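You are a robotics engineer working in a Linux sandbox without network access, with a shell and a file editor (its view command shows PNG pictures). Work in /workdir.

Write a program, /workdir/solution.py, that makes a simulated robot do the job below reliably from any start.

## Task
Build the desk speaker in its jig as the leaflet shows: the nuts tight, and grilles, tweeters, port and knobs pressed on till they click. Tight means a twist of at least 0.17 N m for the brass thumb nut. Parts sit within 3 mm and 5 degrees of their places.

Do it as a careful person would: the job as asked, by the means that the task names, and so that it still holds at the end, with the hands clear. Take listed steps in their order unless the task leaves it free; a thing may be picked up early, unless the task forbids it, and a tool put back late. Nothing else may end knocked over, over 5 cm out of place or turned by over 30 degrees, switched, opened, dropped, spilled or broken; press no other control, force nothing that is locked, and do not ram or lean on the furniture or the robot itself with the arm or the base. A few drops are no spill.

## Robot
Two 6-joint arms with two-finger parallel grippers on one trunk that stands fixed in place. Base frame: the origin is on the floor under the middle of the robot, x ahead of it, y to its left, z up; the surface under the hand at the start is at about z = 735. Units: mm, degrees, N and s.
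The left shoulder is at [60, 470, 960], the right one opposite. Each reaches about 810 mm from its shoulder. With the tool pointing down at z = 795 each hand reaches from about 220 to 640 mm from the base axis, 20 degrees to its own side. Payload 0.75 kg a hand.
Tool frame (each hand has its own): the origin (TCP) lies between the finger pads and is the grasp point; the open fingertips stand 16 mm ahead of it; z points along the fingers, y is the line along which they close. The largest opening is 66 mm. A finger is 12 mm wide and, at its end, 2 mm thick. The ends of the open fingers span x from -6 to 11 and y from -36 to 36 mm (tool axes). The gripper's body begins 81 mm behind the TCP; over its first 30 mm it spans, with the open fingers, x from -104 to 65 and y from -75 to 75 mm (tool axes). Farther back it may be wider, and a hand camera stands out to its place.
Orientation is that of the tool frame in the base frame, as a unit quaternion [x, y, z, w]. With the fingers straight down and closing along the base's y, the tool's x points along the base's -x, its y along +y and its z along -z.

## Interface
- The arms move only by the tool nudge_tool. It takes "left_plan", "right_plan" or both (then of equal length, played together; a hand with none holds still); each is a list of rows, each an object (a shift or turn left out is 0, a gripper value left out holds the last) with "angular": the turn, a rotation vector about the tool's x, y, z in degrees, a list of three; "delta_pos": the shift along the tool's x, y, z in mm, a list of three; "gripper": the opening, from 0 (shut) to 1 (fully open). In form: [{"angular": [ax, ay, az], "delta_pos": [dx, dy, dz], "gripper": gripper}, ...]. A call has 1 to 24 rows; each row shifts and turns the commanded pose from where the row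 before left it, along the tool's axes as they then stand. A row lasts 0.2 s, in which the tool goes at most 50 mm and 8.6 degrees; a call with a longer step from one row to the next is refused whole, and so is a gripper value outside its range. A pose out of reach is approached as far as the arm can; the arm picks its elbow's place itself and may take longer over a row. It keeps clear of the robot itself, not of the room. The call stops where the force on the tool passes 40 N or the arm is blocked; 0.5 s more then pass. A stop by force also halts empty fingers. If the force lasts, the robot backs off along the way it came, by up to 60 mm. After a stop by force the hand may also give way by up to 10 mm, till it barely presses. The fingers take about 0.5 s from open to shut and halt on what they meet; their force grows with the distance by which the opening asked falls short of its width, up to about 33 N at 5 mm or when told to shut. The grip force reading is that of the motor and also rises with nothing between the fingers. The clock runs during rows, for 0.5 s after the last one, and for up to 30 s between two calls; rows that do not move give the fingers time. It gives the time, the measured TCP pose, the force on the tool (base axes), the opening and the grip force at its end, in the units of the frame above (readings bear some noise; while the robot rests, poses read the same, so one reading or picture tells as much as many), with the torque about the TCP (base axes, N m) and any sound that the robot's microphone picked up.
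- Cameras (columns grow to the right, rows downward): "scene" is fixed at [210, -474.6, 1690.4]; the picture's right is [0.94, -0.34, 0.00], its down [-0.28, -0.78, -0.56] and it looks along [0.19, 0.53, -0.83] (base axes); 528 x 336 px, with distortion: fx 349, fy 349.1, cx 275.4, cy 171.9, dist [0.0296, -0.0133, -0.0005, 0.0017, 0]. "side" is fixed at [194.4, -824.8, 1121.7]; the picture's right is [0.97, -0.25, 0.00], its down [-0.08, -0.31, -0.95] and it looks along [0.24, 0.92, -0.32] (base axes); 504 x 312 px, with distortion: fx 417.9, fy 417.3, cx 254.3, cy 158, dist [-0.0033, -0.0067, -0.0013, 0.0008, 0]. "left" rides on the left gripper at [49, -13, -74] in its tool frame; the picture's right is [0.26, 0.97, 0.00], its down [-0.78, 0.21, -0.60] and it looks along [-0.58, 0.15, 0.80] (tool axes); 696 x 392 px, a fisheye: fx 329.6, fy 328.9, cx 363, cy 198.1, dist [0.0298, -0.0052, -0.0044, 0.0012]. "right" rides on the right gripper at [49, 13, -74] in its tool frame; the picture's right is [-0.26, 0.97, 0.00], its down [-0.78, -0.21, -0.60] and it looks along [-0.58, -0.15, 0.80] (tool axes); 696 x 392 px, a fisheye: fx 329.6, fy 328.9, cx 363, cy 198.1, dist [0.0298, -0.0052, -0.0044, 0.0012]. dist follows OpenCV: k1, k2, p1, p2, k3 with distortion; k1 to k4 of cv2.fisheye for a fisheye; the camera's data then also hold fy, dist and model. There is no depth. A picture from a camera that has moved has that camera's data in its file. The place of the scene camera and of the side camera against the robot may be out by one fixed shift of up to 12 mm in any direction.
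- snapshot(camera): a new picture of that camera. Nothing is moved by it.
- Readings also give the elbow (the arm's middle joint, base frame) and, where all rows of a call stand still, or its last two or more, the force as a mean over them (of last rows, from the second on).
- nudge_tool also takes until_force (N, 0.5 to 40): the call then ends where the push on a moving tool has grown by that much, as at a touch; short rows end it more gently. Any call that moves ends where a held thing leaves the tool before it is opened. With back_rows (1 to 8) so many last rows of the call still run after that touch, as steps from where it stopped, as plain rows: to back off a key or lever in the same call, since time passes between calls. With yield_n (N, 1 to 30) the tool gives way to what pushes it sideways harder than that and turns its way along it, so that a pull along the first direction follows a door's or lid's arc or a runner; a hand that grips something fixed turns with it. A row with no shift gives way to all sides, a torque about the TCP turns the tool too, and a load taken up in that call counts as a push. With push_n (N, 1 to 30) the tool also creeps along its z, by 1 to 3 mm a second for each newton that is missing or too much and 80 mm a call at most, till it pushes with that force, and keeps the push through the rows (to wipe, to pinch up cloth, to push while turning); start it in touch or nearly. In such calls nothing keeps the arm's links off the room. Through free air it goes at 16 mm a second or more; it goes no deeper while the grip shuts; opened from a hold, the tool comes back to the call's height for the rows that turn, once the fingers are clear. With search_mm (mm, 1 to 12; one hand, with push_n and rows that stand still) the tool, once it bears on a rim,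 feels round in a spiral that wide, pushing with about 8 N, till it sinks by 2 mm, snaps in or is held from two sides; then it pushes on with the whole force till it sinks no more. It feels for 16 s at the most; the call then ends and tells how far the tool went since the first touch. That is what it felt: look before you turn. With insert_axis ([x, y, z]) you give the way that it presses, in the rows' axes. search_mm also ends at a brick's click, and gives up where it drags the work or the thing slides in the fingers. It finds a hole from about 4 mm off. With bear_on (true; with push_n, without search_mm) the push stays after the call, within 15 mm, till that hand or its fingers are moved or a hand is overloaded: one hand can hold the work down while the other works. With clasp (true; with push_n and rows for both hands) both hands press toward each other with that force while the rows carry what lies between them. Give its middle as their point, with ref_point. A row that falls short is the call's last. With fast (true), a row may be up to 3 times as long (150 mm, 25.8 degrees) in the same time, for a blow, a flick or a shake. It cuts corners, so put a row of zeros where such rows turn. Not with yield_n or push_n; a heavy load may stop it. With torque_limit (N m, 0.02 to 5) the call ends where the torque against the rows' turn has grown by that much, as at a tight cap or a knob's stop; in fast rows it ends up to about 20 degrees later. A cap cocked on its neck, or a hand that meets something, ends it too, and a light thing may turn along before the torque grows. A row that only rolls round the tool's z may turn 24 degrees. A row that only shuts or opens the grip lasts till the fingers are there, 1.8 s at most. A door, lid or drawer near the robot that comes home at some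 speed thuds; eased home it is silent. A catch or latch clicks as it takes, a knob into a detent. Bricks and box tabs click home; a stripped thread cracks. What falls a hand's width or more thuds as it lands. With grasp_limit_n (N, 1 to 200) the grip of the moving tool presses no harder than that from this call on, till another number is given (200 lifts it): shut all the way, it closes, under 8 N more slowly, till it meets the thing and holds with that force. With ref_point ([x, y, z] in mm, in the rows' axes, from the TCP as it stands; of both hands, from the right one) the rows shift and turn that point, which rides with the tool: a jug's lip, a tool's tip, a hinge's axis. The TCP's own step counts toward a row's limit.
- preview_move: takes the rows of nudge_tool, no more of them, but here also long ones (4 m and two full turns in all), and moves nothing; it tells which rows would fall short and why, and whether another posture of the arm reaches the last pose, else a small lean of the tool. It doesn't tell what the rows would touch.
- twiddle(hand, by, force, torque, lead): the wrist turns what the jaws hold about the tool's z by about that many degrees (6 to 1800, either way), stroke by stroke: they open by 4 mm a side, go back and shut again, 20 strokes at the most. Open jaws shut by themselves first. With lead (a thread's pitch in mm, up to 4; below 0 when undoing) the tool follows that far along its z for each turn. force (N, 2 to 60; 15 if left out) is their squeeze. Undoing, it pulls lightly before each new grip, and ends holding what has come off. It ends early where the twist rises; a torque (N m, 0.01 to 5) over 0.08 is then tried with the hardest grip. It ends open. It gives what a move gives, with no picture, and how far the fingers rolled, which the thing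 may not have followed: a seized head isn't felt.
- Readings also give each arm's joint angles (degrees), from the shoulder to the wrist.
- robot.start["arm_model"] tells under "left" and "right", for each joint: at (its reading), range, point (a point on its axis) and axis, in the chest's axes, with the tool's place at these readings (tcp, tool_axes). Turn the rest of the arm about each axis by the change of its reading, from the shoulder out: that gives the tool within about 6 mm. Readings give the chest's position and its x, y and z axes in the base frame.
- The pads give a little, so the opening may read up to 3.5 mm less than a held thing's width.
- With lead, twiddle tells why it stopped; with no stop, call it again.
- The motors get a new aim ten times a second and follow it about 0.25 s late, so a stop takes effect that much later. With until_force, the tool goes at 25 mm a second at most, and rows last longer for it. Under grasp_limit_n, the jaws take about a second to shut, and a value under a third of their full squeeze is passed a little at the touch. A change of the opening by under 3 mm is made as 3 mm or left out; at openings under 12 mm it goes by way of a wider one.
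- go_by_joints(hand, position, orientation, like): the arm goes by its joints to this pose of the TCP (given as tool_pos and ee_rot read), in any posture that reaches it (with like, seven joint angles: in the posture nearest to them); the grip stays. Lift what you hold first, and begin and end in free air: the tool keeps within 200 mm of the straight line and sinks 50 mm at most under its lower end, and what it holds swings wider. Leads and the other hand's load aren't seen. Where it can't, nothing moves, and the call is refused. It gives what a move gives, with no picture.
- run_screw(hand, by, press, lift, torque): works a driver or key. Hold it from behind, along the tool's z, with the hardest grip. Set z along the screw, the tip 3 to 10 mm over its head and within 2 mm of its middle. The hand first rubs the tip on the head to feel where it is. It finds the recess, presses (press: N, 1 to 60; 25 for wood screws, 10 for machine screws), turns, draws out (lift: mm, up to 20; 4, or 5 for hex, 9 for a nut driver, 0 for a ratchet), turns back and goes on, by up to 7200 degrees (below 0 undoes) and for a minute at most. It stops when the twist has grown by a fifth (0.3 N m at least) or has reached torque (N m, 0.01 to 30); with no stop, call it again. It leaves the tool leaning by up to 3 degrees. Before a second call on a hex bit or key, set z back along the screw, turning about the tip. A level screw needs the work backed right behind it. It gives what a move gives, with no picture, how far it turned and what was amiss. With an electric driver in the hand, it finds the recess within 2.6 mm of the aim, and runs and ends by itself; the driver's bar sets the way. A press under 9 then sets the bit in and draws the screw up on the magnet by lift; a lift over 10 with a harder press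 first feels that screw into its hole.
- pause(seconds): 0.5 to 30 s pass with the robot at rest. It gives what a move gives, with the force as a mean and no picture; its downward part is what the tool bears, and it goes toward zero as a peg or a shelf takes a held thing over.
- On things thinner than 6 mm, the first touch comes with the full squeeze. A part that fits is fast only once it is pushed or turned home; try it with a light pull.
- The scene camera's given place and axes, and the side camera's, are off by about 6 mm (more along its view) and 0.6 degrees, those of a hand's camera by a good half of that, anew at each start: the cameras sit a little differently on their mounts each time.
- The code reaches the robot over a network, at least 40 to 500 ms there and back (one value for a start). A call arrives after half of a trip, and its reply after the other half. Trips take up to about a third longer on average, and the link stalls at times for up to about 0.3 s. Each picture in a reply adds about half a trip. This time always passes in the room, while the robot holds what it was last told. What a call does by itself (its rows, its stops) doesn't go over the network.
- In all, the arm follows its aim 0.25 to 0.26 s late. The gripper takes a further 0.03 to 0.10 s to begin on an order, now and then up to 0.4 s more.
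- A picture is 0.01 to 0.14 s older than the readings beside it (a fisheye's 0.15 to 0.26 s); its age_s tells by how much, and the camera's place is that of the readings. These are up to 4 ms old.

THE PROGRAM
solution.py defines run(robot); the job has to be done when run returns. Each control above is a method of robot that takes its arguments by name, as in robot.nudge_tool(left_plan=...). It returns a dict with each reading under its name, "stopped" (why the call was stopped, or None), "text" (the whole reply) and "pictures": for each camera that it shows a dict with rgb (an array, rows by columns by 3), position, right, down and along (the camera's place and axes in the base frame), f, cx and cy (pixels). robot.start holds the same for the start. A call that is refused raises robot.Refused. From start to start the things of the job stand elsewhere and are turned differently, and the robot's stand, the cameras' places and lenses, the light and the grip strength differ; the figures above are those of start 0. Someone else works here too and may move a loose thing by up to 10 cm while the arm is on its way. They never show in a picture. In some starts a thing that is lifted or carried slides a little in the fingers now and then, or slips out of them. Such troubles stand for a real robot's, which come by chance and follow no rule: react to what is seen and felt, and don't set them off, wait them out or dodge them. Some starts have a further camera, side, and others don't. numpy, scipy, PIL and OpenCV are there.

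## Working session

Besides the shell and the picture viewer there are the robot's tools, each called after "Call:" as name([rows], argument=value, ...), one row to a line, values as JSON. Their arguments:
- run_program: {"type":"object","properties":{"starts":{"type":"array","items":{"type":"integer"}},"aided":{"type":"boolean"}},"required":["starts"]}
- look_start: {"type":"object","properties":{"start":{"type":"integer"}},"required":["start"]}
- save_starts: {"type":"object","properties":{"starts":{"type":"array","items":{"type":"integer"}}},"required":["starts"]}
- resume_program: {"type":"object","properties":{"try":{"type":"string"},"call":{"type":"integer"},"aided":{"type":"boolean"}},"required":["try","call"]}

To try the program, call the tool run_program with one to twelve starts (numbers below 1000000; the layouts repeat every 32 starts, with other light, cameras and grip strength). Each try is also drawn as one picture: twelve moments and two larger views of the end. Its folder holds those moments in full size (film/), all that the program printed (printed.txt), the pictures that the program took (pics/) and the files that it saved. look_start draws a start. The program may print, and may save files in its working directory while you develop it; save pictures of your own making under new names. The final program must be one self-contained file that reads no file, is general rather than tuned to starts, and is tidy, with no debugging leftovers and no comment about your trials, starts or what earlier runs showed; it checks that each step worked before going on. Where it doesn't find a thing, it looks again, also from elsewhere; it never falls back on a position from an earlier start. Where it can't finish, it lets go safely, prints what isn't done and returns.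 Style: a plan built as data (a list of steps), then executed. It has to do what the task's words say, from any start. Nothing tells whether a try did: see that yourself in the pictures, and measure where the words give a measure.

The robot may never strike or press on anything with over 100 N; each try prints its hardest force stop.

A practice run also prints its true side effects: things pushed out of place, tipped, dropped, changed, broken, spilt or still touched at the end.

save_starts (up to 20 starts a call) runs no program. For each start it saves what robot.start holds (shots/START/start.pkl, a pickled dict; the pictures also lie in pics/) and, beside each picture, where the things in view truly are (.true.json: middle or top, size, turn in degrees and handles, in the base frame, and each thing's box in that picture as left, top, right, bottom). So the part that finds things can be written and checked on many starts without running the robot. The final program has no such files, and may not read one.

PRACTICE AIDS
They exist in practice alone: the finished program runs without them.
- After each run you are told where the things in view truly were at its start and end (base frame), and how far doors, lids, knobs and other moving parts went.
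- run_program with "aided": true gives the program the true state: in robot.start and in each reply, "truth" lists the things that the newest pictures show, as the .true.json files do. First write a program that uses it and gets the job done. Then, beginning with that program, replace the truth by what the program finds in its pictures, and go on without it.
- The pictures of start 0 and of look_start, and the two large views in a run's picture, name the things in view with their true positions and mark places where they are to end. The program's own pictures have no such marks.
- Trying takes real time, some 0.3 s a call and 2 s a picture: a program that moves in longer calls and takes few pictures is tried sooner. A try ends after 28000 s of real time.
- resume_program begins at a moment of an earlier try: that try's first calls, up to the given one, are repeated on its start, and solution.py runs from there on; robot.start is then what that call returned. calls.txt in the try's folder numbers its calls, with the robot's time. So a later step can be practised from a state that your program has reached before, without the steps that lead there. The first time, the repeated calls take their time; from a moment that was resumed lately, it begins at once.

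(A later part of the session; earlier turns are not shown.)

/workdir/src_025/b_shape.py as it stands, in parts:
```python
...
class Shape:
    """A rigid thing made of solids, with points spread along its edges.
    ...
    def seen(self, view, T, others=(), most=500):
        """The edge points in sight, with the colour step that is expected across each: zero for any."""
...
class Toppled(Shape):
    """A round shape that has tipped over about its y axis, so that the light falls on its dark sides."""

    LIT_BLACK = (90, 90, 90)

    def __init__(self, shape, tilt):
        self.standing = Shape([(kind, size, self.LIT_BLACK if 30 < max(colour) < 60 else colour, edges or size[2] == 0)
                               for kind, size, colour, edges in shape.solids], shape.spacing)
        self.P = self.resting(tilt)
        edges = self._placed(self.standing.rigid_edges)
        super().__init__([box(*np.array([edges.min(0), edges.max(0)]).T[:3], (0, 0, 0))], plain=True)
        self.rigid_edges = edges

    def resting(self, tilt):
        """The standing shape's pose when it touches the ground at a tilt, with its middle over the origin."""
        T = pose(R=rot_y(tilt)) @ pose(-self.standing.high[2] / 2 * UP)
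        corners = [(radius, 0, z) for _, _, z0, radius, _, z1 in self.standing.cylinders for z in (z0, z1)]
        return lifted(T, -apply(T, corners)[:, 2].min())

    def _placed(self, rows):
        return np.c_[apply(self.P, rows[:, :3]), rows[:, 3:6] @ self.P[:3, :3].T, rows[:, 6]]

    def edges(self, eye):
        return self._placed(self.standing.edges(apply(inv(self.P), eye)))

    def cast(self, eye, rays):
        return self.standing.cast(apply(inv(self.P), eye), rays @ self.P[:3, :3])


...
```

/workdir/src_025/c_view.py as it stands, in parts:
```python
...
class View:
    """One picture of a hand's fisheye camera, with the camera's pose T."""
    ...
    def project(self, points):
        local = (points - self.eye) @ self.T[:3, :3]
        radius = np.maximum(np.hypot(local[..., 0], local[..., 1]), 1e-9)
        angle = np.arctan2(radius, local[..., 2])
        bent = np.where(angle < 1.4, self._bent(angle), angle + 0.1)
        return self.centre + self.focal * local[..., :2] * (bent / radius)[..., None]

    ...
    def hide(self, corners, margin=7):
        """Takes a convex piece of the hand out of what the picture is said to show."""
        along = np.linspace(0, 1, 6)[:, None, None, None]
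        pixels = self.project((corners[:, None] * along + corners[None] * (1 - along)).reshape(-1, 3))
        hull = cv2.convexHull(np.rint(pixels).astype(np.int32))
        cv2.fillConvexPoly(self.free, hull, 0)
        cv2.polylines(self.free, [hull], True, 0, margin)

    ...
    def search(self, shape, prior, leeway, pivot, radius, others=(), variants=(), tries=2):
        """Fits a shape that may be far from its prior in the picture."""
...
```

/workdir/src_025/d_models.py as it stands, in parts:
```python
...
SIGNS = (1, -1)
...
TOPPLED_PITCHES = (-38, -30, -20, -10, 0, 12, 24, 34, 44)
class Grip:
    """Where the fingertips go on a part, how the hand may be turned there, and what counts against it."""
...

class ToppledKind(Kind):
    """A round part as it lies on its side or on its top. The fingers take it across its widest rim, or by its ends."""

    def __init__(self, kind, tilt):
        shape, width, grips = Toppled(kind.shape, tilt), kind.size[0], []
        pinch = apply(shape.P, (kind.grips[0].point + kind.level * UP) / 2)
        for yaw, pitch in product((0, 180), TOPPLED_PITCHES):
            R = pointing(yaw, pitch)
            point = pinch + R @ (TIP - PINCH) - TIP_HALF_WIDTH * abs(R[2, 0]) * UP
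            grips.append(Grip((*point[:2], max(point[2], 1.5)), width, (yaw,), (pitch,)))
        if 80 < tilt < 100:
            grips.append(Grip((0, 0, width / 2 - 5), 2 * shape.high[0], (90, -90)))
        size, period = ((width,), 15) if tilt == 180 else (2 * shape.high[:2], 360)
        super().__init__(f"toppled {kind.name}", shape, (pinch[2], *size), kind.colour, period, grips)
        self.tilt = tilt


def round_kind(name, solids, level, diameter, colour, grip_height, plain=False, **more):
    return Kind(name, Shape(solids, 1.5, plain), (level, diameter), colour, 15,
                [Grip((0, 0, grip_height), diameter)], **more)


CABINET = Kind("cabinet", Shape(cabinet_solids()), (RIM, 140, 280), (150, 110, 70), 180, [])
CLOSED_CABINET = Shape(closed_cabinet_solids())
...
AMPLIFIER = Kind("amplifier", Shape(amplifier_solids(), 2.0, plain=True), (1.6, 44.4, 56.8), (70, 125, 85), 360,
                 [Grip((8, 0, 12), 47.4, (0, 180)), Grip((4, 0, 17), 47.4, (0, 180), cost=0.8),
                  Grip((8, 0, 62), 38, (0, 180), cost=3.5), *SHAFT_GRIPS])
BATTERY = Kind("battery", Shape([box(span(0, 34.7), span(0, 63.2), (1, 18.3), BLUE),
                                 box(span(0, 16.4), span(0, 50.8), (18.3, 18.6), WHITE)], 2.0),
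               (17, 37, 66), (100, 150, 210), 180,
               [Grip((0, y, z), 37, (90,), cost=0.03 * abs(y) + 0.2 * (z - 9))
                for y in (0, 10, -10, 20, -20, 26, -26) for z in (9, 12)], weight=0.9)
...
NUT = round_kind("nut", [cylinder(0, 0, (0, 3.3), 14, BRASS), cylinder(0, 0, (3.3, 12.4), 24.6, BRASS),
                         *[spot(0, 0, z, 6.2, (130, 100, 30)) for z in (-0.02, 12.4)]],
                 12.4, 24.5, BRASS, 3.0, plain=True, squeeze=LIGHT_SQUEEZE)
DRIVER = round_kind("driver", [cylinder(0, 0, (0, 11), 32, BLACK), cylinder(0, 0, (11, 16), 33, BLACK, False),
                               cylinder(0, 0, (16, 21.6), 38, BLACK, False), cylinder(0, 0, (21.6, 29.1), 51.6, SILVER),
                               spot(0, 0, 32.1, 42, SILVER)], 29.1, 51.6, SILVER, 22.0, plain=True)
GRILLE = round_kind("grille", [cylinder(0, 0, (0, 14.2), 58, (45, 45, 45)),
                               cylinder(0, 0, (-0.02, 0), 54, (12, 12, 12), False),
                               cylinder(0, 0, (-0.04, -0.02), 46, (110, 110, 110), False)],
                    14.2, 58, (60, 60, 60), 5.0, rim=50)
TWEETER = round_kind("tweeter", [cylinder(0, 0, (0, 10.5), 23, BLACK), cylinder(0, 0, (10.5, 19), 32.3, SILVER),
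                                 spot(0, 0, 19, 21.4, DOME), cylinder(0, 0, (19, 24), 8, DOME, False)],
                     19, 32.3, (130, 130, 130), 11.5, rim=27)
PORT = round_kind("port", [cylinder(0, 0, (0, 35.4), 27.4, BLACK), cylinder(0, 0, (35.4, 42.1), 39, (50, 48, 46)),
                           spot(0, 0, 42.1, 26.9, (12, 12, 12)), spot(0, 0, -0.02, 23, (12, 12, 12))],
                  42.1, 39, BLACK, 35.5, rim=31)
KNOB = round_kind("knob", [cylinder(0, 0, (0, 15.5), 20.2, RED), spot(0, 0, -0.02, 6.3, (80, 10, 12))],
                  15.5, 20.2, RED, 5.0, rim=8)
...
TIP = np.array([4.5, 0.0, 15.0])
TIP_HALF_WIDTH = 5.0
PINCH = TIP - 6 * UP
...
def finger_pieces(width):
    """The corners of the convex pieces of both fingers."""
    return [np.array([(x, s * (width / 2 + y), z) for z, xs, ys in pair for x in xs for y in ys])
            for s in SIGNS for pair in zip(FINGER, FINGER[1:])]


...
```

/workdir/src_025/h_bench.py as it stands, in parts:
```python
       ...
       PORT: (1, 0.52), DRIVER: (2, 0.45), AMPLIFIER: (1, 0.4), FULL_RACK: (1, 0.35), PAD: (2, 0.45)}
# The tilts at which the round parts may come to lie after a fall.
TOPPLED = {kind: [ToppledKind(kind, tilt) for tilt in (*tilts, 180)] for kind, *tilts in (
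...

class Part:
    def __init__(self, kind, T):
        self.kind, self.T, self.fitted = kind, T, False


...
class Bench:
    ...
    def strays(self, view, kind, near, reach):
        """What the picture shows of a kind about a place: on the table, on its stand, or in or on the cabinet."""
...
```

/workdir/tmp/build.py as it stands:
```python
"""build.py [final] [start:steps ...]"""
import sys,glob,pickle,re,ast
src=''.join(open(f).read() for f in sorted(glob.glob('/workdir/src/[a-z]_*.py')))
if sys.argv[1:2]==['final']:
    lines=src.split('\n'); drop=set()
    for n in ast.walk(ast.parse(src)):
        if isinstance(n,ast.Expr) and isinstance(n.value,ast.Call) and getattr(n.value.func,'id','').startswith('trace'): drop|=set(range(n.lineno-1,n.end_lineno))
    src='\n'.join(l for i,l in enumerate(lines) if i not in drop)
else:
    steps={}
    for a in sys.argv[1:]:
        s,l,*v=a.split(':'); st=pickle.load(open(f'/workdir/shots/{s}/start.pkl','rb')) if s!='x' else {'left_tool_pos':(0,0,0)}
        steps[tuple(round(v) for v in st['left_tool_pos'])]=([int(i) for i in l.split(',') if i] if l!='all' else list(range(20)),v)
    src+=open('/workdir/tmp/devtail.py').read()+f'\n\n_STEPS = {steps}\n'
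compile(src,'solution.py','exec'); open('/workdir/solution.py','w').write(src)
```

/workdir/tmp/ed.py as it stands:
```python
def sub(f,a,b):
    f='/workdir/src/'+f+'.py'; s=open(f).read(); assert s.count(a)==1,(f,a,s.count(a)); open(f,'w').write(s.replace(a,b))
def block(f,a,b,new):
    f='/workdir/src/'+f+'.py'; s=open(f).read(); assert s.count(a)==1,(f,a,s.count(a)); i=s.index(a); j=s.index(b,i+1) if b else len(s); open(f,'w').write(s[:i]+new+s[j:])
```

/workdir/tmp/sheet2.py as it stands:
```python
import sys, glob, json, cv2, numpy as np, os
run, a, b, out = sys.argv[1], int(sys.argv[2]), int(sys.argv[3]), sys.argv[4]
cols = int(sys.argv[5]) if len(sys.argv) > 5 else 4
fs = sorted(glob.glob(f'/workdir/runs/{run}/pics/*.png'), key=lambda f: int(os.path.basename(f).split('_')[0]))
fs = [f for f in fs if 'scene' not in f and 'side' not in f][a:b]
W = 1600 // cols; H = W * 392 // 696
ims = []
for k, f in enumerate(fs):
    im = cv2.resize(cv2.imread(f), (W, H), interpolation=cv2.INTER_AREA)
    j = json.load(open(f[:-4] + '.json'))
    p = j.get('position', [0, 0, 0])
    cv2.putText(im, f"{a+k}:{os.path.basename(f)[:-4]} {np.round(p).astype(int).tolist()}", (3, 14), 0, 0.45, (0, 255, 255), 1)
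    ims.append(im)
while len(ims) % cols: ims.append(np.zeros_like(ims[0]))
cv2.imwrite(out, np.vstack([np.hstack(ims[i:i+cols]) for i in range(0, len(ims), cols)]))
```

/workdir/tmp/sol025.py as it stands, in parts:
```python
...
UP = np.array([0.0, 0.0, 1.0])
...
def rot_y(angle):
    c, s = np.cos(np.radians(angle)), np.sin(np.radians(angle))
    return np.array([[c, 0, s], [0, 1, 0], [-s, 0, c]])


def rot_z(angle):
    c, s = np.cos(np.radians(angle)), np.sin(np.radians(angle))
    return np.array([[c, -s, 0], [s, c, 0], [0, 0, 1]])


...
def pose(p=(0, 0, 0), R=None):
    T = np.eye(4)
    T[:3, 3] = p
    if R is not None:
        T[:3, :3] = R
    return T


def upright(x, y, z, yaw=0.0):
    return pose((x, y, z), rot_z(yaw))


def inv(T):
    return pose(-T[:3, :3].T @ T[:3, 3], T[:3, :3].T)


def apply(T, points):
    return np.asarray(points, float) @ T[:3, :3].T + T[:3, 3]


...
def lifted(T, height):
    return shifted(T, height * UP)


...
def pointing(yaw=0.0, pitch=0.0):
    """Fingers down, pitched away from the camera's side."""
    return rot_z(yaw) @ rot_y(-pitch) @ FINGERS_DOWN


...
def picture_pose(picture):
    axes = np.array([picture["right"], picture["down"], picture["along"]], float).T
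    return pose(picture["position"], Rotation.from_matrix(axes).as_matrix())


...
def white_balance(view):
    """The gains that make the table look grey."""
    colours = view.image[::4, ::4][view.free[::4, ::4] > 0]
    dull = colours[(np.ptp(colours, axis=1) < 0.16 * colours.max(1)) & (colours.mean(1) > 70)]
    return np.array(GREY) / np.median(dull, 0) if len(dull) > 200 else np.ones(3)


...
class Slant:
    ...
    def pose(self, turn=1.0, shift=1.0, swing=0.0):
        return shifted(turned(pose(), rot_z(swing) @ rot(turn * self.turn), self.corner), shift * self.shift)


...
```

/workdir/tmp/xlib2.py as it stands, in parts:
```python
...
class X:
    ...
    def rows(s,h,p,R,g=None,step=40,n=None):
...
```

```bash
cd /workdir/src; cat g_arms.py
```

```text
# ---------------------------------------------------------------------------------------------
# Moving the soft arms
# ---------------------------------------------------------------------------------------------

JOINT_STIFFNESS = np.array([0.75, 4.6, 4.0, 0.18, 0.7, 0.18])  # N m a degree
TRAVEL, GENTLE, CREEP = 32.0, 12.0, 3.5  # millimetres a row
TURN_SPEED = 6.5  # degrees a row
MOST_ROLL, LEAST_BEND, MOST_SPIN = 125.0, 22.0, 165.0  # of the wrist's three joints
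MOST_ROWS = 24
NO_FORCE = np.zeros(3)


class Trouble(Exception):
    """Something did not go as planned."""


class Lost(Trouble):
    """A part is not where it was thought to be."""


def joint_lag(side, q, heading):
    """How far each joint's command has to lead it while it moves in its heading."""
    weight = weight_torques(side, q)
    sag = np.array([0, -0.14, 0, 0, 0, 0]) - weight * (0, 0.126, 0.125, 0.3, 0.2, 0)
    return sag + heading * np.array([0.15, 0.18 + 0.083 * weight[1], 0.36, 0.15, 0.17, 0.14])


def lead_for(side, q, force, point):
    """How far each joint's command has to lead it for a point of the hand to press with that force."""
    J = jacobian(side, q, apply(chain(side, q)[2], point))
    return np.degrees(J[:3].T @ force) / 1000 / JOINT_STIFFNESS


def yaw_and_tilt(T):
    R = T[:3, :3] @ FINGERS_DOWN
    return yaw_of(R), rotvec(rot_z(-yaw_of(R)) @ R)


def within_reach(side, T, longest):
    """The pose, drawn level toward the shoulder till the arm reaches it."""
    w = wrist_of(T) - SHOULDER[side]
    excess = np.hypot(w[0], w[1]) - np.sqrt(max(longest ** 2 - w[2] ** 2, 1))
    return shifted(T, -max(excess, 0) * unit(w * (1, 1, 0)))


def strain(side, path):
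    """By how many degrees a path takes the wrist nearer to its limits than it is at the ends."""
    roll, bend, spin = np.array([joints_of(side, path(s))[3:] for s in np.linspace(0, 1, 17)]).T
    excess = np.array([np.abs(roll) - MOST_ROLL, LEAST_BEND - bend, np.abs(np.unwrap(spin, period=360)) - MOST_SPIN])
    return np.maximum(excess.max(1) - np.maximum(excess[:, [0, -1]].max(1), 0), 0).sum() + 360 * (excess[2, -1] > 20)


def straight(side, A, B, longest):
    """The path from A to B. The hand turns the way round that its wrist allows, if need be pointing down meanwhile."""
    (yaw_a, tilt_a), (yaw_b, tilt_b) = yaw_and_tilt(A), yaw_and_tilt(B)

    def path(turn, righting):
        def at(s):
            tilt = (tilt_a + s * (tilt_b - tilt_a)) * (1 - righting * np.sin(np.pi * s))
            R = rot_z(yaw_a + s * turn) @ rot(tilt) @ FINGERS_DOWN
            return within_reach(side, pose(A[:3, 3] + s * (B[:3, 3] - A[:3, 3]), R), longest)
        return at

    short = wrap(yaw_b - yaw_a)
    paths = [path(turn, righting) for turn in (short, short - np.copysign(360, short)) for righting in (0, 0.5, 1)]
    return paths[0] if strain(side, paths[0]) < 1 else min(paths, key=lambda at: round(strain(side, at)))


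def paced(path, speed, turn_speed=TURN_SPEED):
    """Poses along a path, one for each row, in runs that start and end softly."""
    marks = np.linspace(0, 1, 21)
    poses = [path(s) for s in marks]
    steps = [twist_between(A, B, A[:3, 3]) for A, B in zip(poses, poses[1:])]
    effort = np.cumsum([0] + [max(np.linalg.norm(step[:3]) / speed, np.linalg.norm(step[3:]) / turn_speed, 1e-6)
                              for step in steps])
    runs = int(np.ceil(effort[-1] / 18))
    count = int(np.ceil(effort[-1] / runs + 1.6))
    ramp = np.minimum(np.arange(count), np.arange(count)[::-1]) + 1
    share = np.cumsum(np.minimum(ramp / 3, 1))
    return [[path(s) for s in np.interp((run + share / share[-1]) / runs * effort[-1], effort, marks)]
            for run in range(runs)]


class Motion:
    """The rows of one hand's move. Each joint's command leads it by its friction, its sag and the force to be borne."""

    def __init__(self, arms, side, fast=False):
        self.arms, self.side, self.fast, self.rows = arms, side, fast, []
        self.aim, self.reached, self.heading = arms.aim[side], arms.joints(side), np.zeros(6)

    def to(self, T, force=NO_FORCE, point=TIP):
        """Takes the tool to a true pose, where a point of the hand presses with a force."""
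        side, (weight, middle) = self.side, self.arms.load[self.side]
        q = self.arms.calibration.joints(side, T)
        push = lead_for(side, q, force, point)
        moving = np.abs(q - self.reached) > 0.025
        self.heading = np.where(moving, np.sign(q - self.reached),
                                np.where(np.abs(push) > 0.4, np.sign(push), self.heading))
        self.reached = np.where(moving, q, self.reached)
        goal = chain(side, q + joint_lag(side, q, self.heading) + lead_for(side, q, weight * UP, middle) + push)[2]
        step = twist_between(self.aim, goal, self.aim[:3, 3])
        count = int(max(np.linalg.norm(step[:3]) / 49, np.linalg.norm(step[3:]) / 8.5) / (3 if self.fast else 1)) + 1
        for left in range(count, 0, -1):
            step = inv(self.aim) @ goal
            shift, turn = np.round(step[:3, 3] / left, 1), np.round(rotvec(step[:3, :3]) / left, 2)
            self.rows.append({"delta_pos": shift.tolist(), "angular": turn.tolist()})
            self.aim = self.aim @ pose(shift, rot(turn))
        return self

    def through(self, poses, force=NO_FORCE, point=TIP):
        for T in poses:
            self.to(T, force, point)
        return self

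    def grip(self, opening, wait=True):
        """Sets the opening, in a row of its own or along with the first one."""
        if wait:
            self.rows.append({})
        self.rows[-1 if wait else 0]["gripper"] = float(np.clip(opening / FULL_OPENING, 0, 1))
        return self

    def rest(self, count):
        self.rows += [{} for _ in range(count)]
        return self


class Arms:
    """Keeps the arms' readings and commands, and takes the hands to true poses."""

    def __init__(self, robot):
        self.robot, self.reply = robot, robot.start
        self.calibration = Calibration()
        self.given = {side: inv(self.reading(side)) @ picture_pose(robot.start["pictures"][side]) for side in SIDES}
        self.aim = {side: self.reading(side) for side in SIDES}
        self.anchored = dict.fromkeys(SIDES, False)
        self.load = dict.fromkeys(SIDES, (0.0, TIP))
        self.gripped = dict.fromkeys(SIDES)
        self.snaps = 0

    def reading(self, side):
        return pose(self.reply[side + "_tool_pos"], Rotation.from_quat(self.reply[side + "_ee_rot"]).as_matrix())

    def joints(self, side):
        return blended_joints(side, self.reply[side + "_joint angles"], self.reading(side))

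    def tool(self, side):
        return self.calibration.tool(side, self.joints(side))

    def width(self, side):
        return float(self.reply[side + "_width"])

    def twist(self, side):
        """The clockwise torque about the upright that the last joint is bearing."""
        along = self.reading(side)[:3, 2]
        return float(np.dot(self.reply[side + "_torque"], along) / along[2])

    def call(self, control, **arguments):
        try:
            self.reply = getattr(self.robot, control)(**arguments)
        except self.robot.Refused as refusal:
            raise Trouble(f"{control} was refused: {refusal}") from refusal
        self.snaps += "snap" in self.reply["text"] or "click" in self.reply["text"]

    def anchor(self, side, anew=False):
        """Puts the command at a known pose after a stop has moved it. The hand has to be in free air."""
        if self.anchored[side] and self.joints(side)[4] > 0 and not anew:
            return
        q = joints_of(side, self.reading(side))
        T = chain(side, q + joint_lag(side, q, np.zeros(6)))[2]
        position, orientation = T[:3, 3].round(1), Rotation.from_matrix(T[:3, :3]).as_quat().round(3)
        with suppress(Trouble):
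            self.call("go_by_joints", hand=side, position=position.tolist(), orientation=orientation.tolist(),
                      like=np.insert(q * JOINT_SIGNS[side], 2, 0).round(1).tolist())
            self.aim[side], self.anchored[side] = pose(position, Rotation.from_quat(orientation).as_matrix()), True

    def play(self, *motions, **options):
        """Runs the hands' motions together. Tells whether all rows ran."""
        length = max(len(motion.rows) for motion in motions)
        if any(motion.fast for motion in motions):
            options["fast"] = True
        for motion in motions:
            self.aim[motion.side] = motion.rest(length - len(motion.rows)).aim
        for first in range(0, length, MOST_ROWS):
            self.call("nudge_tool", **options, **{
                motion.side + "_plan": motion.rows[first:first + MOST_ROWS] for motion in motions})
            stopped = self.reply["stopped"] or "out of reach" in self.reply["text"]
            for side in (motion.side for motion in motions):
                if stopped:
                    self.aim[side], self.anchored[side] = self.reading(side), False
                if self.gripped[side] and (self.width(side) < 0.6 * self.gripped[side]
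                                           or "left the tool" in self.reply["text"]):
                    self.unload(side)
                    raise Lost("it slipped out of the fingers")
            if stopped:
                return False
        return True

    def squeeze(self, side, force):
        self.play(Motion(self, side).grip(0), grasp_limit_n=force)

    def unload(self, side):
        self.load[side], self.gripped[side] = (0.0, TIP), None

    def path(self, side, A, B):
        return straight(side, A, B, self.calibration.longest(side))

    def follow(self, side, path, speed, opening=None, rest=0, force=NO_FORCE, point=TIP):
        runs = paced(path, speed)
        for run in runs:
            motion = Motion(self, side).through(run, force, point).rest(rest if run is runs[-1] else 0)
            if not self.play(motion if opening is None else motion.grip(opening, wait=False)):
                return False
        return True

    def go(self, side, T, speed=TRAVEL, **options):
        """Moves a hand straight to a true pose. Tells whether nothing stopped it."""
        return self.follow(side, self.path(side, self.tool(side), T), speed, **options)

    def go_both(self, goals, rest=0):
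        runs = {side: paced(self.path(side, self.tool(side), goal), TRAVEL) for side, goal in goals.items()}
        self.play(*[Motion(self, side).through(sum(runs[side], [])).rest(rest) for side in goals])

    def rise(self, side, height, speed=GENTLE, **options):
        return self.go(side, lifted(self.tool(side), height), speed, **options)

    def press(self, side, forces, point, slide=np.zeros(3)):
        """Bears down at a point of the hand, harder by stages till something snaps. Tells whether it did.

        slide: how far the hand is moved along during a stage."""
        snaps, last = self.snaps, 2.0
        for force in forces:
            here, motion = self.tool(side), Motion(self, side)
            for share in np.linspace(0, 1, int((force - last) / 2.5 + np.linalg.norm(slide) / 2) + 2)[1:]:
                motion.to(shifted(here, share * slide), -(last + share * (force - last)) * UP, point)
            ran, last = self.play(motion.rest(2)), force
            trace("press", force, twist_between(here, self.tool(side), apply(here, point)), self.reply[side + "_force"])
            if self.snaps > snaps or not ran:
                break
        if ran:
            here, motion = self.tool(side), Motion(self, side)
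            for force in np.linspace(last, 0, int(last / 5) + 2)[1:]:
                motion.to(here, -force * UP, point)
            self.play(motion.rest(1))
        return self.snaps > snaps

    def snapshot(self, side):
        """A picture of a hand's camera, with the joint readings. The hand has to be at rest."""
        try:
            return dict(self.robot.snapshot(camera=side)["pictures"][side], joints=self.joints(side))
        except self.robot.Refused as refusal:
            raise Trouble(f"no picture: {refusal}") from refusal

    def look(self, side, picture=None):
        return HandView(self.calibration, side, picture or self.snapshot(side), self.width(side))


class HandView(View):
    """A picture with the joint readings that it was taken at, and with the fingers masked."""

    def __init__(self, calibration, side, picture, width):
        self.side, self.q = side, picture["joints"]
        super().__init__(picture, calibration.camera(side, self.q))
        self.tool = calibration.tool(side, self.q)
        for corners in finger_pieces(width):
            self.hide(apply(self.tool, corners))
        self.gains = white_balance(self)

    def recalibrate(self, calibration):
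        self.T, self.tool = calibration.camera(self.side, self.q), calibration.tool(self.side, self.q)
```

```bash
cd /workdir/runs; for r in 018 019 020 021 022 023 024; do for d in ${r}_start*; do grep -h -E 'LOST.*slipped' $d/printed.txt 2>/dev/null | head -2 | awk -v d=$d '{printf "%s %s %s %s | ", d, $1,$2,$3}'; grep -q 'LOST.*slipped' $d/printed.txt 2>/dev/null && (grep -h '^Stopped' $d/printed.txt | cut -c1-60; echo); done; done | grep . ; echo; for r in 019 020 021 022 023 024 025; do echo $r $(ls -d ${r}_start* | wc -l) $(stat -c %y ${r}_start*/solution.py | sort | head -1 | cut -c12-19) $(stat -c %y ${r}_start* | sort | tail -1| cut -c12-19) $(for d in ${r}_start*; do tail -1 $d/calls.txt | cut -d' ' -f2; done | sort -n | tail -1); done; stat -c '%n %y' 025_start* | cut -c1-34; cd ../tmp; python3 - <<'E'
import cv2, numpy as np
r='/workdir/runs/025_start1007/pics/'
a=[cv2.imread(r+f) for f in ('040_left.png','072_left.png','081_left.png','092_left.png')]
cv2.imwrite('s.png', np.vstack([np.hstack(a[:2]),np.hstack(a[2:])]))
E
sed -n 56,72p ../runs/025_start1007/calls.txt; cat ../src/c_view.py | sed -n 60,161p
```

```text
019 12 20:16:00 20:52:00 1201.9
020 12 21:28:16 22:26:54 2751.5
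021 12 23:00:24 23:31:36 1000.6
022 12 23:47:16 01:02:30 2750.5
023 12 01:17:15 02:30:32 2753.3
024 12 03:17:49 03:38:30 661.6
025 12 03:57:06 05:28:11 3210.6
025_start1000 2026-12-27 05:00:34.
025_start1001 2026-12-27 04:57:46.
025_start1002 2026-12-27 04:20:29.
025_start1003 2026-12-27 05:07:43.
025_start1004 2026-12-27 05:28:11.
025_start1005 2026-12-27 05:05:29.
025_start1006 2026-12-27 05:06:10.
025_start1007 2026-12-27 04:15:08.
025_start1008 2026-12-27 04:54:47.
025_start1009 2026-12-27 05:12:42.
025_start1010 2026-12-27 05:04:57.
025_start1011 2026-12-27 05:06:29.
56 143.6 s snapshot
57 147.5 s nudge_tool
58 151.8 s nudge_tool
59 152.1 s snapshot
60 158.0 s nudge_tool
61 159.1 s go_by_joints
62 163.7 s nudge_tool
63 163.9 s snapshot
64 166.8 s nudge_tool
65 168.8 s nudge_tool
66 170.5 s nudge_tool
67 172.1 s nudge_tool
68 174.7 s nudge_tool
69 176.1 s nudge_tool
70 177.1 s go_by_joints
71 179.9 s nudge_tool
72 180.2 s snapshot

    def sample(self, pixels, image=None):
        image = self.image if image is None else image
        grid = np.asarray(pixels, np.float32).reshape(len(pixels), -1, 2)
        values = cv2.remap(image, grid, None, cv2.INTER_LINEAR, borderMode=cv2.BORDER_REPLICATE)
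        return values.reshape(np.shape(pixels)[:-1] + image.shape[2:])

    def shows(self, pixels):
        u = np.clip(np.rint(pixels), 0, self.size - 1).astype(int)
        return self.free[u[..., 1], u[..., 0]] > 0

    def hide(self, corners, margin=7):
        """Takes a convex piece of the hand out of what the picture is said to show."""
        along = np.linspace(0, 1, 6)[:, None, None, None]
        pixels = self.project((corners[:, None] * along + corners[None] * (1 - along)).reshape(-1, 3))
        hull = cv2.convexHull(np.rint(pixels).astype(np.int32))
        cv2.fillConvexPoly(self.free, hull, 0)
        cv2.polylines(self.free, [hull], True, 0, margin)

    def normals(self, points, tangents):
        pixels = self.project(points)
        along = unit(self.project(points + 0.1 * tangents) - pixels)
        return pixels, np.c_[-along[:, 1], along[:, 0]]

    def edge_offsets(self, pixels, normals, steps, reach):
        """How far along its normal each edge lies in the picture, and how marked it is."""
        offsets = np.arange(-reach - 1.5, reach + 1.6, 0.5)
        line = pixels[:, None] + offsets[None, :, None] * normals[:, None]
        aside = np.c_[normals[:, 1], -normals[:, 0]][:, None]
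        profile = sum(self.sample(line + k * aside) for k in (-1.2, 0, 1.2)) / 3
        change = profile[:, 2:] - profile[:, :-2]
        size = np.linalg.norm(change, axis=2)
        agreement = np.einsum("nkc,nc->nk", change, steps) / (size + 1e-3) + ~steps.any(1)[:, None]
        slope = size * np.clip(0.25 + 1.5 * agreement, 0, 1) * self.shows(line[:, 1:-1])
        middle = slope[:, 1:-1]
        peak = (middle >= slope[:, :-2]) & (middle > slope[:, 2:])
        marked = middle / (np.linalg.norm(profile[:, 2:-2], axis=2) + 60)
        merit = np.minimum(marked, 0.1) * peak * np.exp(-0.8 * (offsets[2:-2] / reach) ** 2)
        i, k = np.arange(len(pixels)), merit.argmax(1)
        a, b, c = slope[i, k], slope[i, k + 1], slope[i, k + 2]
        fine = np.clip(0.25 * (c - a) / np.maximum(2 * b - a - c, 1e-6), -0.3, 0.3)
        return offsets[2:-2][k] + fine, marked[i, k] * peak[i, k]

    def fit(self, shape, start, leeway, pivot=None, others=(), reaches=(6, 3, 2), prior=None):
        """Moves the shape from its start pose onto the picture's edges.

        leeway: how far the pose may be from the prior, as a twist about the pivot."""
        prior = start if prior is None else prior
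        pivot = prior[:3, 3] if pivot is None else pivot
        stiffness = np.diag(1 / np.square(leeway)) if np.ndim(leeway) == 1 else np.linalg.inv(leeway)
        twist = twist_between(prior, start, pivot)
        for reach in reaches:
            T = twisted(prior, twist, pivot)
            rows, steps = shape.seen(self, T, others)
            if len(rows) < 6:
                return Fit(T)
            points = apply(T, rows[:, :3])
            pixels, normals = self.normals(points, rows[:, 3:6] @ T[:3, :3].T)
            offsets, marked = self.edge_offsets(pixels, normals, steps, reach)
            pull = np.stack([((self.project(points + 0.1 * e) - pixels) * normals).sum(1) * 10
                             for e in np.eye(3)], 1)
            J = np.hstack([pull, np.radians(np.cross(points - pivot - twist[:3], pull))])
            trust = np.clip((marked - 0.012) / 0.04, 0, 1) * min(1.0, 60 / len(rows))
            change = np.zeros(6)
            for scale in np.geomspace(reach, max(0.5, reach / 6), 7):
                weight = trust / (1 + ((offsets - J @ change) / scale) ** 2) ** 2 / max(0.5, reach / 6) ** 2
                information = J.T @ (J * weight[:, None])
                change = np.linalg.solve(information + stiffness, J.T @ (weight * offsets) - stiffness @ twist)
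            twist = twist_between(prior, twisted(T, change, pivot + twist[:3]), pivot)
        found = (np.abs(offsets - J @ change) < 1.0) & (marked > 0.02)
        return Fit(twisted(prior, twist, pivot), information, found.mean(), int(found.sum()))

    def best_shifts(self, shape, T, radius, others=(), count=1):
        """The shifts in the picture that lay most of the shape's edges on matching ones."""
        rows, steps = shape.seen(self, T, others, most=300)
        if len(rows) < 6:
            return []
        pick = np.linspace(0, len(rows) - 1, min(len(rows), 250)).astype(int)
        rows, steps = rows[pick], steps[pick]
        pixels, normals = self.normals(apply(T, rows[:, :3]), rows[:, 3:6] @ T[:3, :3].T)
        slopes = self.slopes[WIDEST_SEARCH - radius:, WIDEST_SEARCH - radius:]
        total = np.zeros((radius + 1, radius + 1), np.float32)
        for (u, v), normal, step in zip(np.rint(pixels).astype(int), normals, steps):
            patch = slopes[v:v + 2 * radius + 1:2, u:u + 2 * radius + 1:2]
            across = patch[..., :3] * np.float32(normal[0]) + patch[..., 3:] * np.float32(normal[1])
            total += np.clip(across @ np.float32(step) if step.any() else np.abs(across).sum(2) / 2, -0.01, 0.03)
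        peaks = np.argwhere(total == cv2.dilate(total, np.ones((5, 5))))
        peaks = peaks[np.argsort(-total[tuple(peaks.T)])[:count]]
        return [(total[v, u] / len(rows) / 0.03, pixels.mean(0), 2.0 * np.array([u, v]) - radius)
                for v, u in peaks]

    def search(self, shape, prior, leeway, pivot, radius, others=(), variants=(), tries=2):
        """Fits a shape that may be far from its prior in the picture."""
        starts = []
        for T in (prior, *variants):
            for score, middle, shift in self.best_shifts(shape, T, radius, others, tries):
                a, b = self.rays([middle, middle + shift])
                starts.append((score, turned(T, rot(np.degrees(np.cross(a, b))), self.eye)))
        starts.sort(key=lambda start: -start[0])
        fits = [self.fit(shape, T, leeway, pivot, others, (12, 8, 5, 3, 2), prior) for _, T in starts[:tries]]
        return max(fits, key=lambda fit: fit.share, default=Fit(prior))
```

View /workdir/tmp/s.png

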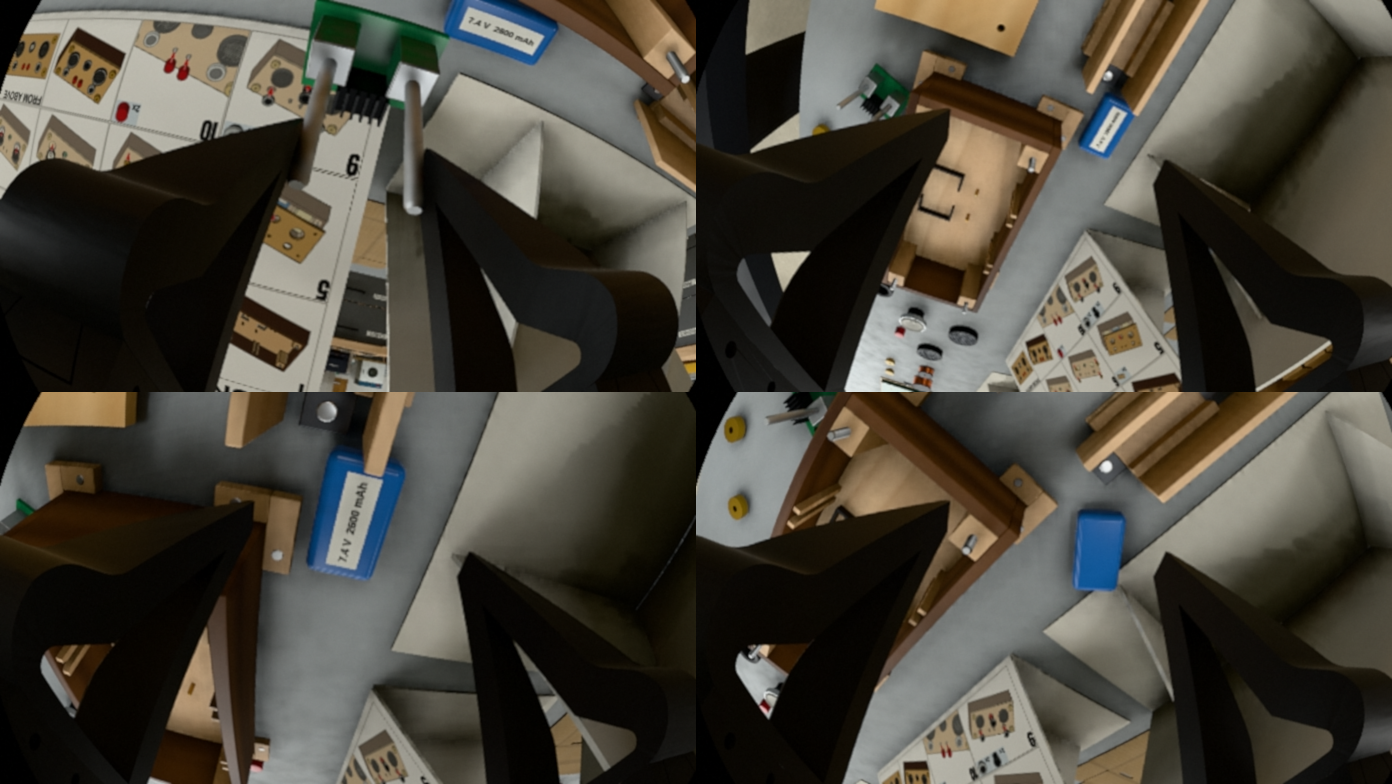

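```bash
cd /workdir; cp -r src src_025b; cd tmp; sed -n 1,58p ../src/c_view.py; cat ed.py; cat > e26.py <<'E'
exec(open('ed.py').read())
sub('b_shape.py', '''    """A round shape that has tipped over about its y axis, so that the light falls on its dark sides."""
''', '''    """A shape that has been turned by a yaw and then tipped over about y, so that the light falls on its dark sides."""
''')
sub('b_shape.py', '''    def __init__(self, shape, tilt):
        self.standing = Shape(''', '''    def __init__(self, shape, tilt, yaw, middle):
        self.centred = pose(R=rot_z(yaw)) @ pose(-middle)
        self.standing = Shape(''')
sub('b_shape.py', '''        T = pose(R=rot_y(tilt)) @ pose(-self.standing.high[2] / 2 * UP)
        corners = [(radius, 0, z) for _, _, z0, radius, _, z1 in self.standing.cylinders for z in (z0, z1)]
        return lifted(T, -apply(T, corners)[:, 2].min())
''', '''        T = pose(R=rot_y(tilt)) @ self.centred
        rims = [(radius, 0, z) for _, _, z0, radius, _, z1 in self.standing.cylinders for z in (z0, z1)]
        return lifted(T, -apply(T, np.vstack([self.standing.rigid_edges[:, :3], *rims]))[:, 2].min())
''')
block('d_models.py', 'class ToppledKind(Kind):', 'def round_kind(', '''class ToppledKind(Kind):
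    """A part as it leans, or lies on its side or on its top. The fingers take it along the axis that it has tipped about.

    A round one is pinched at its widest rim, or by its ends. Any other needs a yaw, a point to pinch and a width."""

    def __init__(self, kind, tilt, yaw=0, pinch=None, width=None):
        if kind.round:
            pinch, width = (kind.grips[0].point + kind.level * UP) / 2, kind.size[0]
        shape, grips = Toppled(kind.shape, tilt, yaw, kind.middle if kind.round else np.array(pinch)), []
        pinch = apply(shape.P, pinch)
        for turn, pitch in product((0, 180), TOPPLED_PITCHES):
            R = pointing(turn, pitch)
            point = pinch + R @ (TIP - PINCH) - TIP_HALF_WIDTH * abs(R[2, 0]) * UP
            grips.append(Grip((*point[:2], max(point[2], 1.5)), width, (turn,), (pitch,)))
        if kind.round and 80 < tilt < 100:
            grips.append(Grip((0, 0, width / 2 - 5), 2 * shape.high[0], (90, -90)))
        size = kind.size if kind.round and tilt == 180 else 2 * shape.high[:2]
        super().__init__(f"toppled {kind.name}", shape, (pinch[2], *size), kind.colour,
                         kind.period if tilt == 180 else 360, grips, weight=kind.weight)
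        self.tilt, self.radius = tilt, self.radius if kind.round else kind.radius


''')
block('h_bench.py', '# The tilts at which', 'class Part:', '''# The tilts at which the parts may come to lie after a fall.
TOPPLED = {kind: [ToppledKind(kind, tilt) for tilt in (*tilts, 180)] for kind, *tilts in (
    (NUT, 35, 90), (DRIVER, 65), (GRILLE, 90), (TWEETER, 66, 95), (PORT, 81), (KNOB, 90))}
TOPPLED[BATTERY] = [ToppledKind(BATTERY, tilt, 90, BATTERY.middle, 37) for tilt in (90, 180)]
TOPPLED[AMPLIFIER] = [
    *[ToppledKind(AMPLIFIER, tilt, yaw, (8, 0, 14), 47.4) for tilt, yaw in ((98, 0), (99, 180), (112, 180))],
    *[ToppledKind(AMPLIFIER, 97, 90 * s, (-1.2, 9.5 * s, 14), 35.8) for s in SIGNS]]


''')
E
python3 e26.py && python3 build.py final >/dev/null && cp ../solution.py new26.py && cp sol025.py ../solution.py
cat > off.py <<'E'
import sys, json, time, cv2, numpy as np, importlib.util
spec = importlib.util.spec_from_file_location('S', sys.argv[1]); S = importlib.util.module_from_spec(spec); spec.loader.exec_module(S)
from itertools import product
def load(run, name, cab, closed):
    f = f'/workdir/runs/{run}/pics/{name}'
    p = json.load(open(f + '.json')); p['rgb'] = cv2.imread(f + '.png')[..., ::-1].copy()
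    T = S.picture_pose(p); m = 1 if 'left' in name else -1
    mount = S.pose((49, -13 * m, -74), np.array([[0.26 * m, 0.97, 0], [-0.78, 0.21 * m, -0.6], [-0.58, 0.15 * m, 0.8]]).T)
    v = S.View(p, T)
    for c in S.finger_pieces(66): v.hide(S.apply(T @ S.inv(mount), c), 14)
    v.gains = S.white_balance(v)
    shape = S.CLOSED_CABINET if closed else S.CABINET.shape
    fit = v.search(shape, cab, [12, 12, 12, 4, 4, 4], v.eye, 50)
    if fit.share > .4: v.T = cab @ S.inv(fit.T) @ v.T
    class C:
        def cabinet(self): return cab
    b = S.Bench(C()); b.host = shape
    return v, b, fit.share
cases = {'a': [('025_start1002', n, (481, 80), 0, 'AMPLIFIER', pt, r) for n, pt, r in (('188_left', (310, 80), 170), ('033_left', (363, 77), 170), ('037_left', (363, 77), 66), ('041_left', (363, 77), 170))]
            + [('025_start1007', '147_left', (480, 80), 0, 'AMPLIFIER', (330, 100), 170), ('025_start1002', '130_left', (481, 80), 0, 'BATTERY', (282, 215), 170)],
         'b': [('025_start1007', n, (480, 80), 0, 'BATTERY', (600, 230), r) for n, r in (('092_left', 170), ('095_left', 66), ('102_left', 66), ('081_left', 66))]
            + [('025_start1004', n, (479, 31), 1, 'NUT', (578, 181), r) for n, r in (('497_left', 170), ('500_left', 42), ('514_left', 170), ('517_left', 42), ('521_left', 170), ('524_left', 42))]}
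tiles = []
for run, name, c, closed, kind, pt, reach in cases[sys.argv[2]]:
    v, b, sh = load(run, name, S.upright(*c, S.CABINET_FOOT), closed); kind = getattr(S, kind); t = time.time()
    found = sorted(b.strays(v, kind, np.array([*pt, 735.]), reach), key=lambda x: -x[0])
    best = {}
    for s, k, T in found: best.setdefault(k, (s, T))
    print(name, kind.name, f'cab {sh:.2f} {time.time()-t:.1f}s', [(k.tilt, round(float(s), 2), T[:2, 3].round().tolist()) for k, (s, T) in best.items()], flush=True)
    im = np.ascontiguousarray(cv2.imread(f'/workdir/runs/{run}/pics/{name}.png'))
    if found:
        s, k, T = found[0]; rows, _ = k.shape.seen(v, T); px = v.project(S.apply(T, rows[:, :3])); im = cv2.resize(im, None, fx=2, fy=2)
        for u in px: cv2.circle(im, tuple(np.rint(2 * u + .5).astype(int).tolist()), 1, (255, 0, 255), -1)
        im = cv2.getRectSubPix(im, (300, 300), tuple((2 * px.mean(0)).tolist())); tiles.append(im)
cv2.imwrite(f'off_{sys.argv[2]}.png', np.hstack(tiles))
E
export OMP_NUM_THREADS=1 OPENBLAS_NUM_THREADS=1; (timeout 70 python3 off.py new26.py a > off_a.txt 2>&1 &  timeout 70 python3 off.py new26.py b > off_b.txt 2>&1; wait); cat off_a.txt off_b.txt
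```

```text
# ---------------------------------------------------------------------------------------------
# Pictures, and fitting shapes to their edges
# ---------------------------------------------------------------------------------------------

WIDEST_SEARCH = 50  # pixels


class Fit:
    """A fitted pose: how well it is pinned down, and what share of its edges was found."""

    def __init__(self, T, information=None, share=0.0, count=0):
        self.T, self.information, self.share, self.count = T, information, share, count


class View:
    """One picture of a hand's fisheye camera, with the camera's pose T."""

    def __init__(self, picture, T):
        self.T = T
        self.image = cv2.GaussianBlur(picture["rgb"].astype(np.float32), (0, 0), 0.7)
        self.focal = np.array([picture["f"], picture.get("fy", picture["f"])])
        self.centre = np.array([picture["cx"], picture["cy"]])
        self.dist = np.asarray(picture["dist"], float)
        self.size = np.array(self.image.shape[1::-1])
        self.free = np.zeros(self.image.shape[:2], np.uint8)
        cv2.circle(self.free, tuple(int(c) for c in self.centre), int(1.08 * self.focal[0]), 1, -1)
        self.free[:3] = self.free[-3:] = self.free[:, :3] = self.free[:, -3:] = 0

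    @property
    def eye(self):
        return self.T[:3, 3]

    @cached_property
    def slopes(self):
        """How the colours change along the rows and the columns, with a margin round the picture."""
        soft = cv2.GaussianBlur(self.image, (0, 0), 1.5)
        scale = (self.free / (np.linalg.norm(soft, axis=2) + 60))[..., None].astype(np.float32)
        slopes = np.dstack([np.gradient(soft, axis=1) * scale, np.gradient(soft, axis=0) * scale])
        return np.pad(slopes, [(WIDEST_SEARCH, WIDEST_SEARCH)] * 2 + [(0, 0)])

    def _bent(self, angle):
        return angle * np.polyval(np.r_[self.dist[::-1], 1], angle ** 2)

    def project(self, points):
        local = (points - self.eye) @ self.T[:3, :3]
        radius = np.maximum(np.hypot(local[..., 0], local[..., 1]), 1e-9)
        angle = np.arctan2(radius, local[..., 2])
        bent = np.where(angle < 1.4, self._bent(angle), angle + 0.1)
        return self.centre + self.focal * local[..., :2] * (bent / radius)[..., None]

    def rays(self, pixels):
        flat = (np.asarray(pixels, float) - self.centre) / self.focal
        bent = np.maximum(np.linalg.norm(flat, axis=-1), 1e-9)
        angle = bent
        for _ in range(4):
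            angle = angle + bent - self._bent(angle)
        local = np.concatenate([flat * (np.sin(angle) / bent)[..., None], np.cos(angle)[..., None]], -1)
def sub(f,a,b):
    f='/workdir/src/'+f+'.py'; s=open(f).read(); assert s.count(a)==1,(f,a,s.count(a)); open(f,'w').write(s.replace(a,b))
def block(f,a,b,new):
    f='/workdir/src/'+f+'.py'; s=open(f).read(); assert s.count(a)==1,(f,a,s.count(a)); i=s.index(a); j=s.index(b,i+1) if b else len(s); open(f,'w').write(s[:i]+new+s[j:])
Traceback (most recent call last):
  File "/workdir/tmp/off.py", line 2, in <module>
    spec = importlib.util.spec_from_file_location('S', sys.argv[1]); S = importlib.util.module_from_spec(spec); spec.loader.exec_module(S)
                                                                                                                ~~~~~~~~~~~~~~~~~~~~~~~^^^
FileNotFoundError: [Errno 2] No such file or directory: '/workdir/tmp/new26.py'
Traceback (most recent call last):
  File "/workdir/tmp/off.py", line 2, in <module>
    spec = importlib.util.spec_from_file_location('S', sys.argv[1]); S = importlib.util.module_from_spec(spec); spec.loader.exec_module(S)
                                                                                                                ~~~~~~~~~~~~~~~~~~~~~~~^^^
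FileNotFoundError: [Errno 2] No such file or directory: '/workdir/tmp/new26.py'
Traceback (most recent call last):
  File "/workdir/tmp/e26.py", line 2, in <module>
    sub('b_shape.py', '''    """A round shape that has tipped over about its y axis, so that the light falls on its dark sides."""
    ~~~^^^^^^^^^^^^^^^^^^^^^^^^^^^^^^^^^^^^^^^^^^^^^^^^^^^^^^^^^^^^^^^^^^^^^^^^^^^^^^^^^^^^^^^^^^^^^^^^^^^^^^^^^^^^^^^^^^^^^^^^^^^
    ''', '''    """A shape that has been turned by a yaw and then tipped over about y, so that the light falls on its dark sides."""
    ^^^^^^^^^^^^^^^^^^^^^^^^^^^^^^^^^^^^^^^^^^^^^^^^^^^^^^^^^^^^^^^^^^^^^^^^^^^^^^^^^^^^^^^^^^^^^^^^^^^^^^^^^^^^^^^^^^^^^^^^^^^^^^^^
    ''')
    ^^^^
  File "<string>", line 2, in sub
FileNotFoundError: [Errno 2] No such file or directory: '/workdir/src/b_shape.py.py'
```

```bash
cd /workdir/tmp; sed -i -E "s/'(b_shape|d_models|h_bench)\.py'/'\1'/" e26.py; python3 e26.py && python3 build.py final >/dev/null && cp ../solution.py new26.py; cp sol025.py ../solution.py
export OMP_NUM_THREADS=1 OPENBLAS_NUM_THREADS=1; (timeout 70 python3 off.py new26.py a > off_a.txt 2>&1 &  timeout 70 python3 off.py new26.py b > off_b.txt 2>&1; wait); cat off_a.txt off_b.txt; python3 - <<'E'
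import cv2, numpy as np
a,b=cv2.imread('off_a.png'),cv2.imread('off_b.png')
t=[im[:,i:i+300] for im in (a,b) for i in range(0,im.shape[1],300)]
while len(t)%6: t.append(0*t[0])
cv2.imwrite('s.png',np.vstack([np.hstack(t[i:i+6]) for i in range(0,len(t),6)]))
E
python3 sheet2.py 025_start1004 150 338 /tmp/x.png 8
```

```text
188_left amplifier cab 0.89 33.1s [(98, 0.28, [279.0, 140.0]), (97, 0.26, [274.0, 136.0]), (97, 0.26, [247.0, 142.0]), (112, 0.25, [276.0, 138.0]), (99, 0.22, [280.0, 141.0]), (0, 0.13, [283.0, 145.0])]
092_left battery cab 0.84 10.8s [(180, 0.78, [616.0, 233.0]), (90, 0.3, [601.0, 249.0]), (0, 0.3, [615.0, 235.0])]
095_left battery cab 0.86 6.3s [(180, 0.67, [615.0, 234.0]), (0, 0.27, [615.0, 234.0]), (90, 0.23, [593.0, 249.0])]
102_left battery cab 0.86 6.0s [(180, 0.78, [615.0, 234.0]), (0, 0.33, [615.0, 234.0]), (90, 0.23, [592.0, 244.0])]
081_left battery cab 0.83 7.3s [(0, 0.7, [595.0, 236.0]), (180, 0.34, [594.0, 239.0]), (90, 0.14, [596.0, 262.0])]
497_left nut cab 0.79 6.1s [(0, 1.09, [579.0, 185.0]), (35, 0.76, [429.0, 151.0]), (180, 0.62, [580.0, 184.0]), (90, 0.46, [428.0, 150.0])]
500_left nut cab 0.82 4.2s [(0, 1.0, [579.0, 185.0]), (35, 0.62, [579.0, 185.0]), (180, 0.55, [580.0, 184.0]), (90, 0.34, [581.0, 186.0])]
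514_left nut cab 0.78 5.9s [(35, 0.97, [578.0, 181.0]), (0, 0.88, [428.0, 150.0]), (90, 0.46, [580.0, 179.0]), (180, 0.45, [428.0, 149.0])]
517_left nut cab 0.82 4.1s [(35, 0.76, [578.0, 181.0]), (90, 0.46, [580.0, 180.0]), (0, 0.43, [578.0, 181.0]), (180, 0.33, [579.0, 180.0])]
521_left nut cab 0.82 5.7s [(35, 0.96, [578.0, 181.0]), (0, 0.54, [578.0, 180.0]), (180, 0.45, [579.0, 180.0]), (90, 0.4, [581.0, 179.0])]
524_left nut cab 0.91 4.1s [(35, 0.8, [577.0, 182.0]), (90, 0.45, [581.0, 180.0]), (0, 0.4, [578.0, 181.0]), (180, 0.33, [580.0, 181.0])]
[ WARN:0@0.008] global loadsave.cpp:275 findDecoder imread_('off_a.png'): can't open/read file: check file path/integrity
Traceback (most recent call last):
  File "<stdin>", line 3, in <module>
AttributeError: 'NoneType' object has no attribute 'shape'
```

View /workdir/tmp/s.png

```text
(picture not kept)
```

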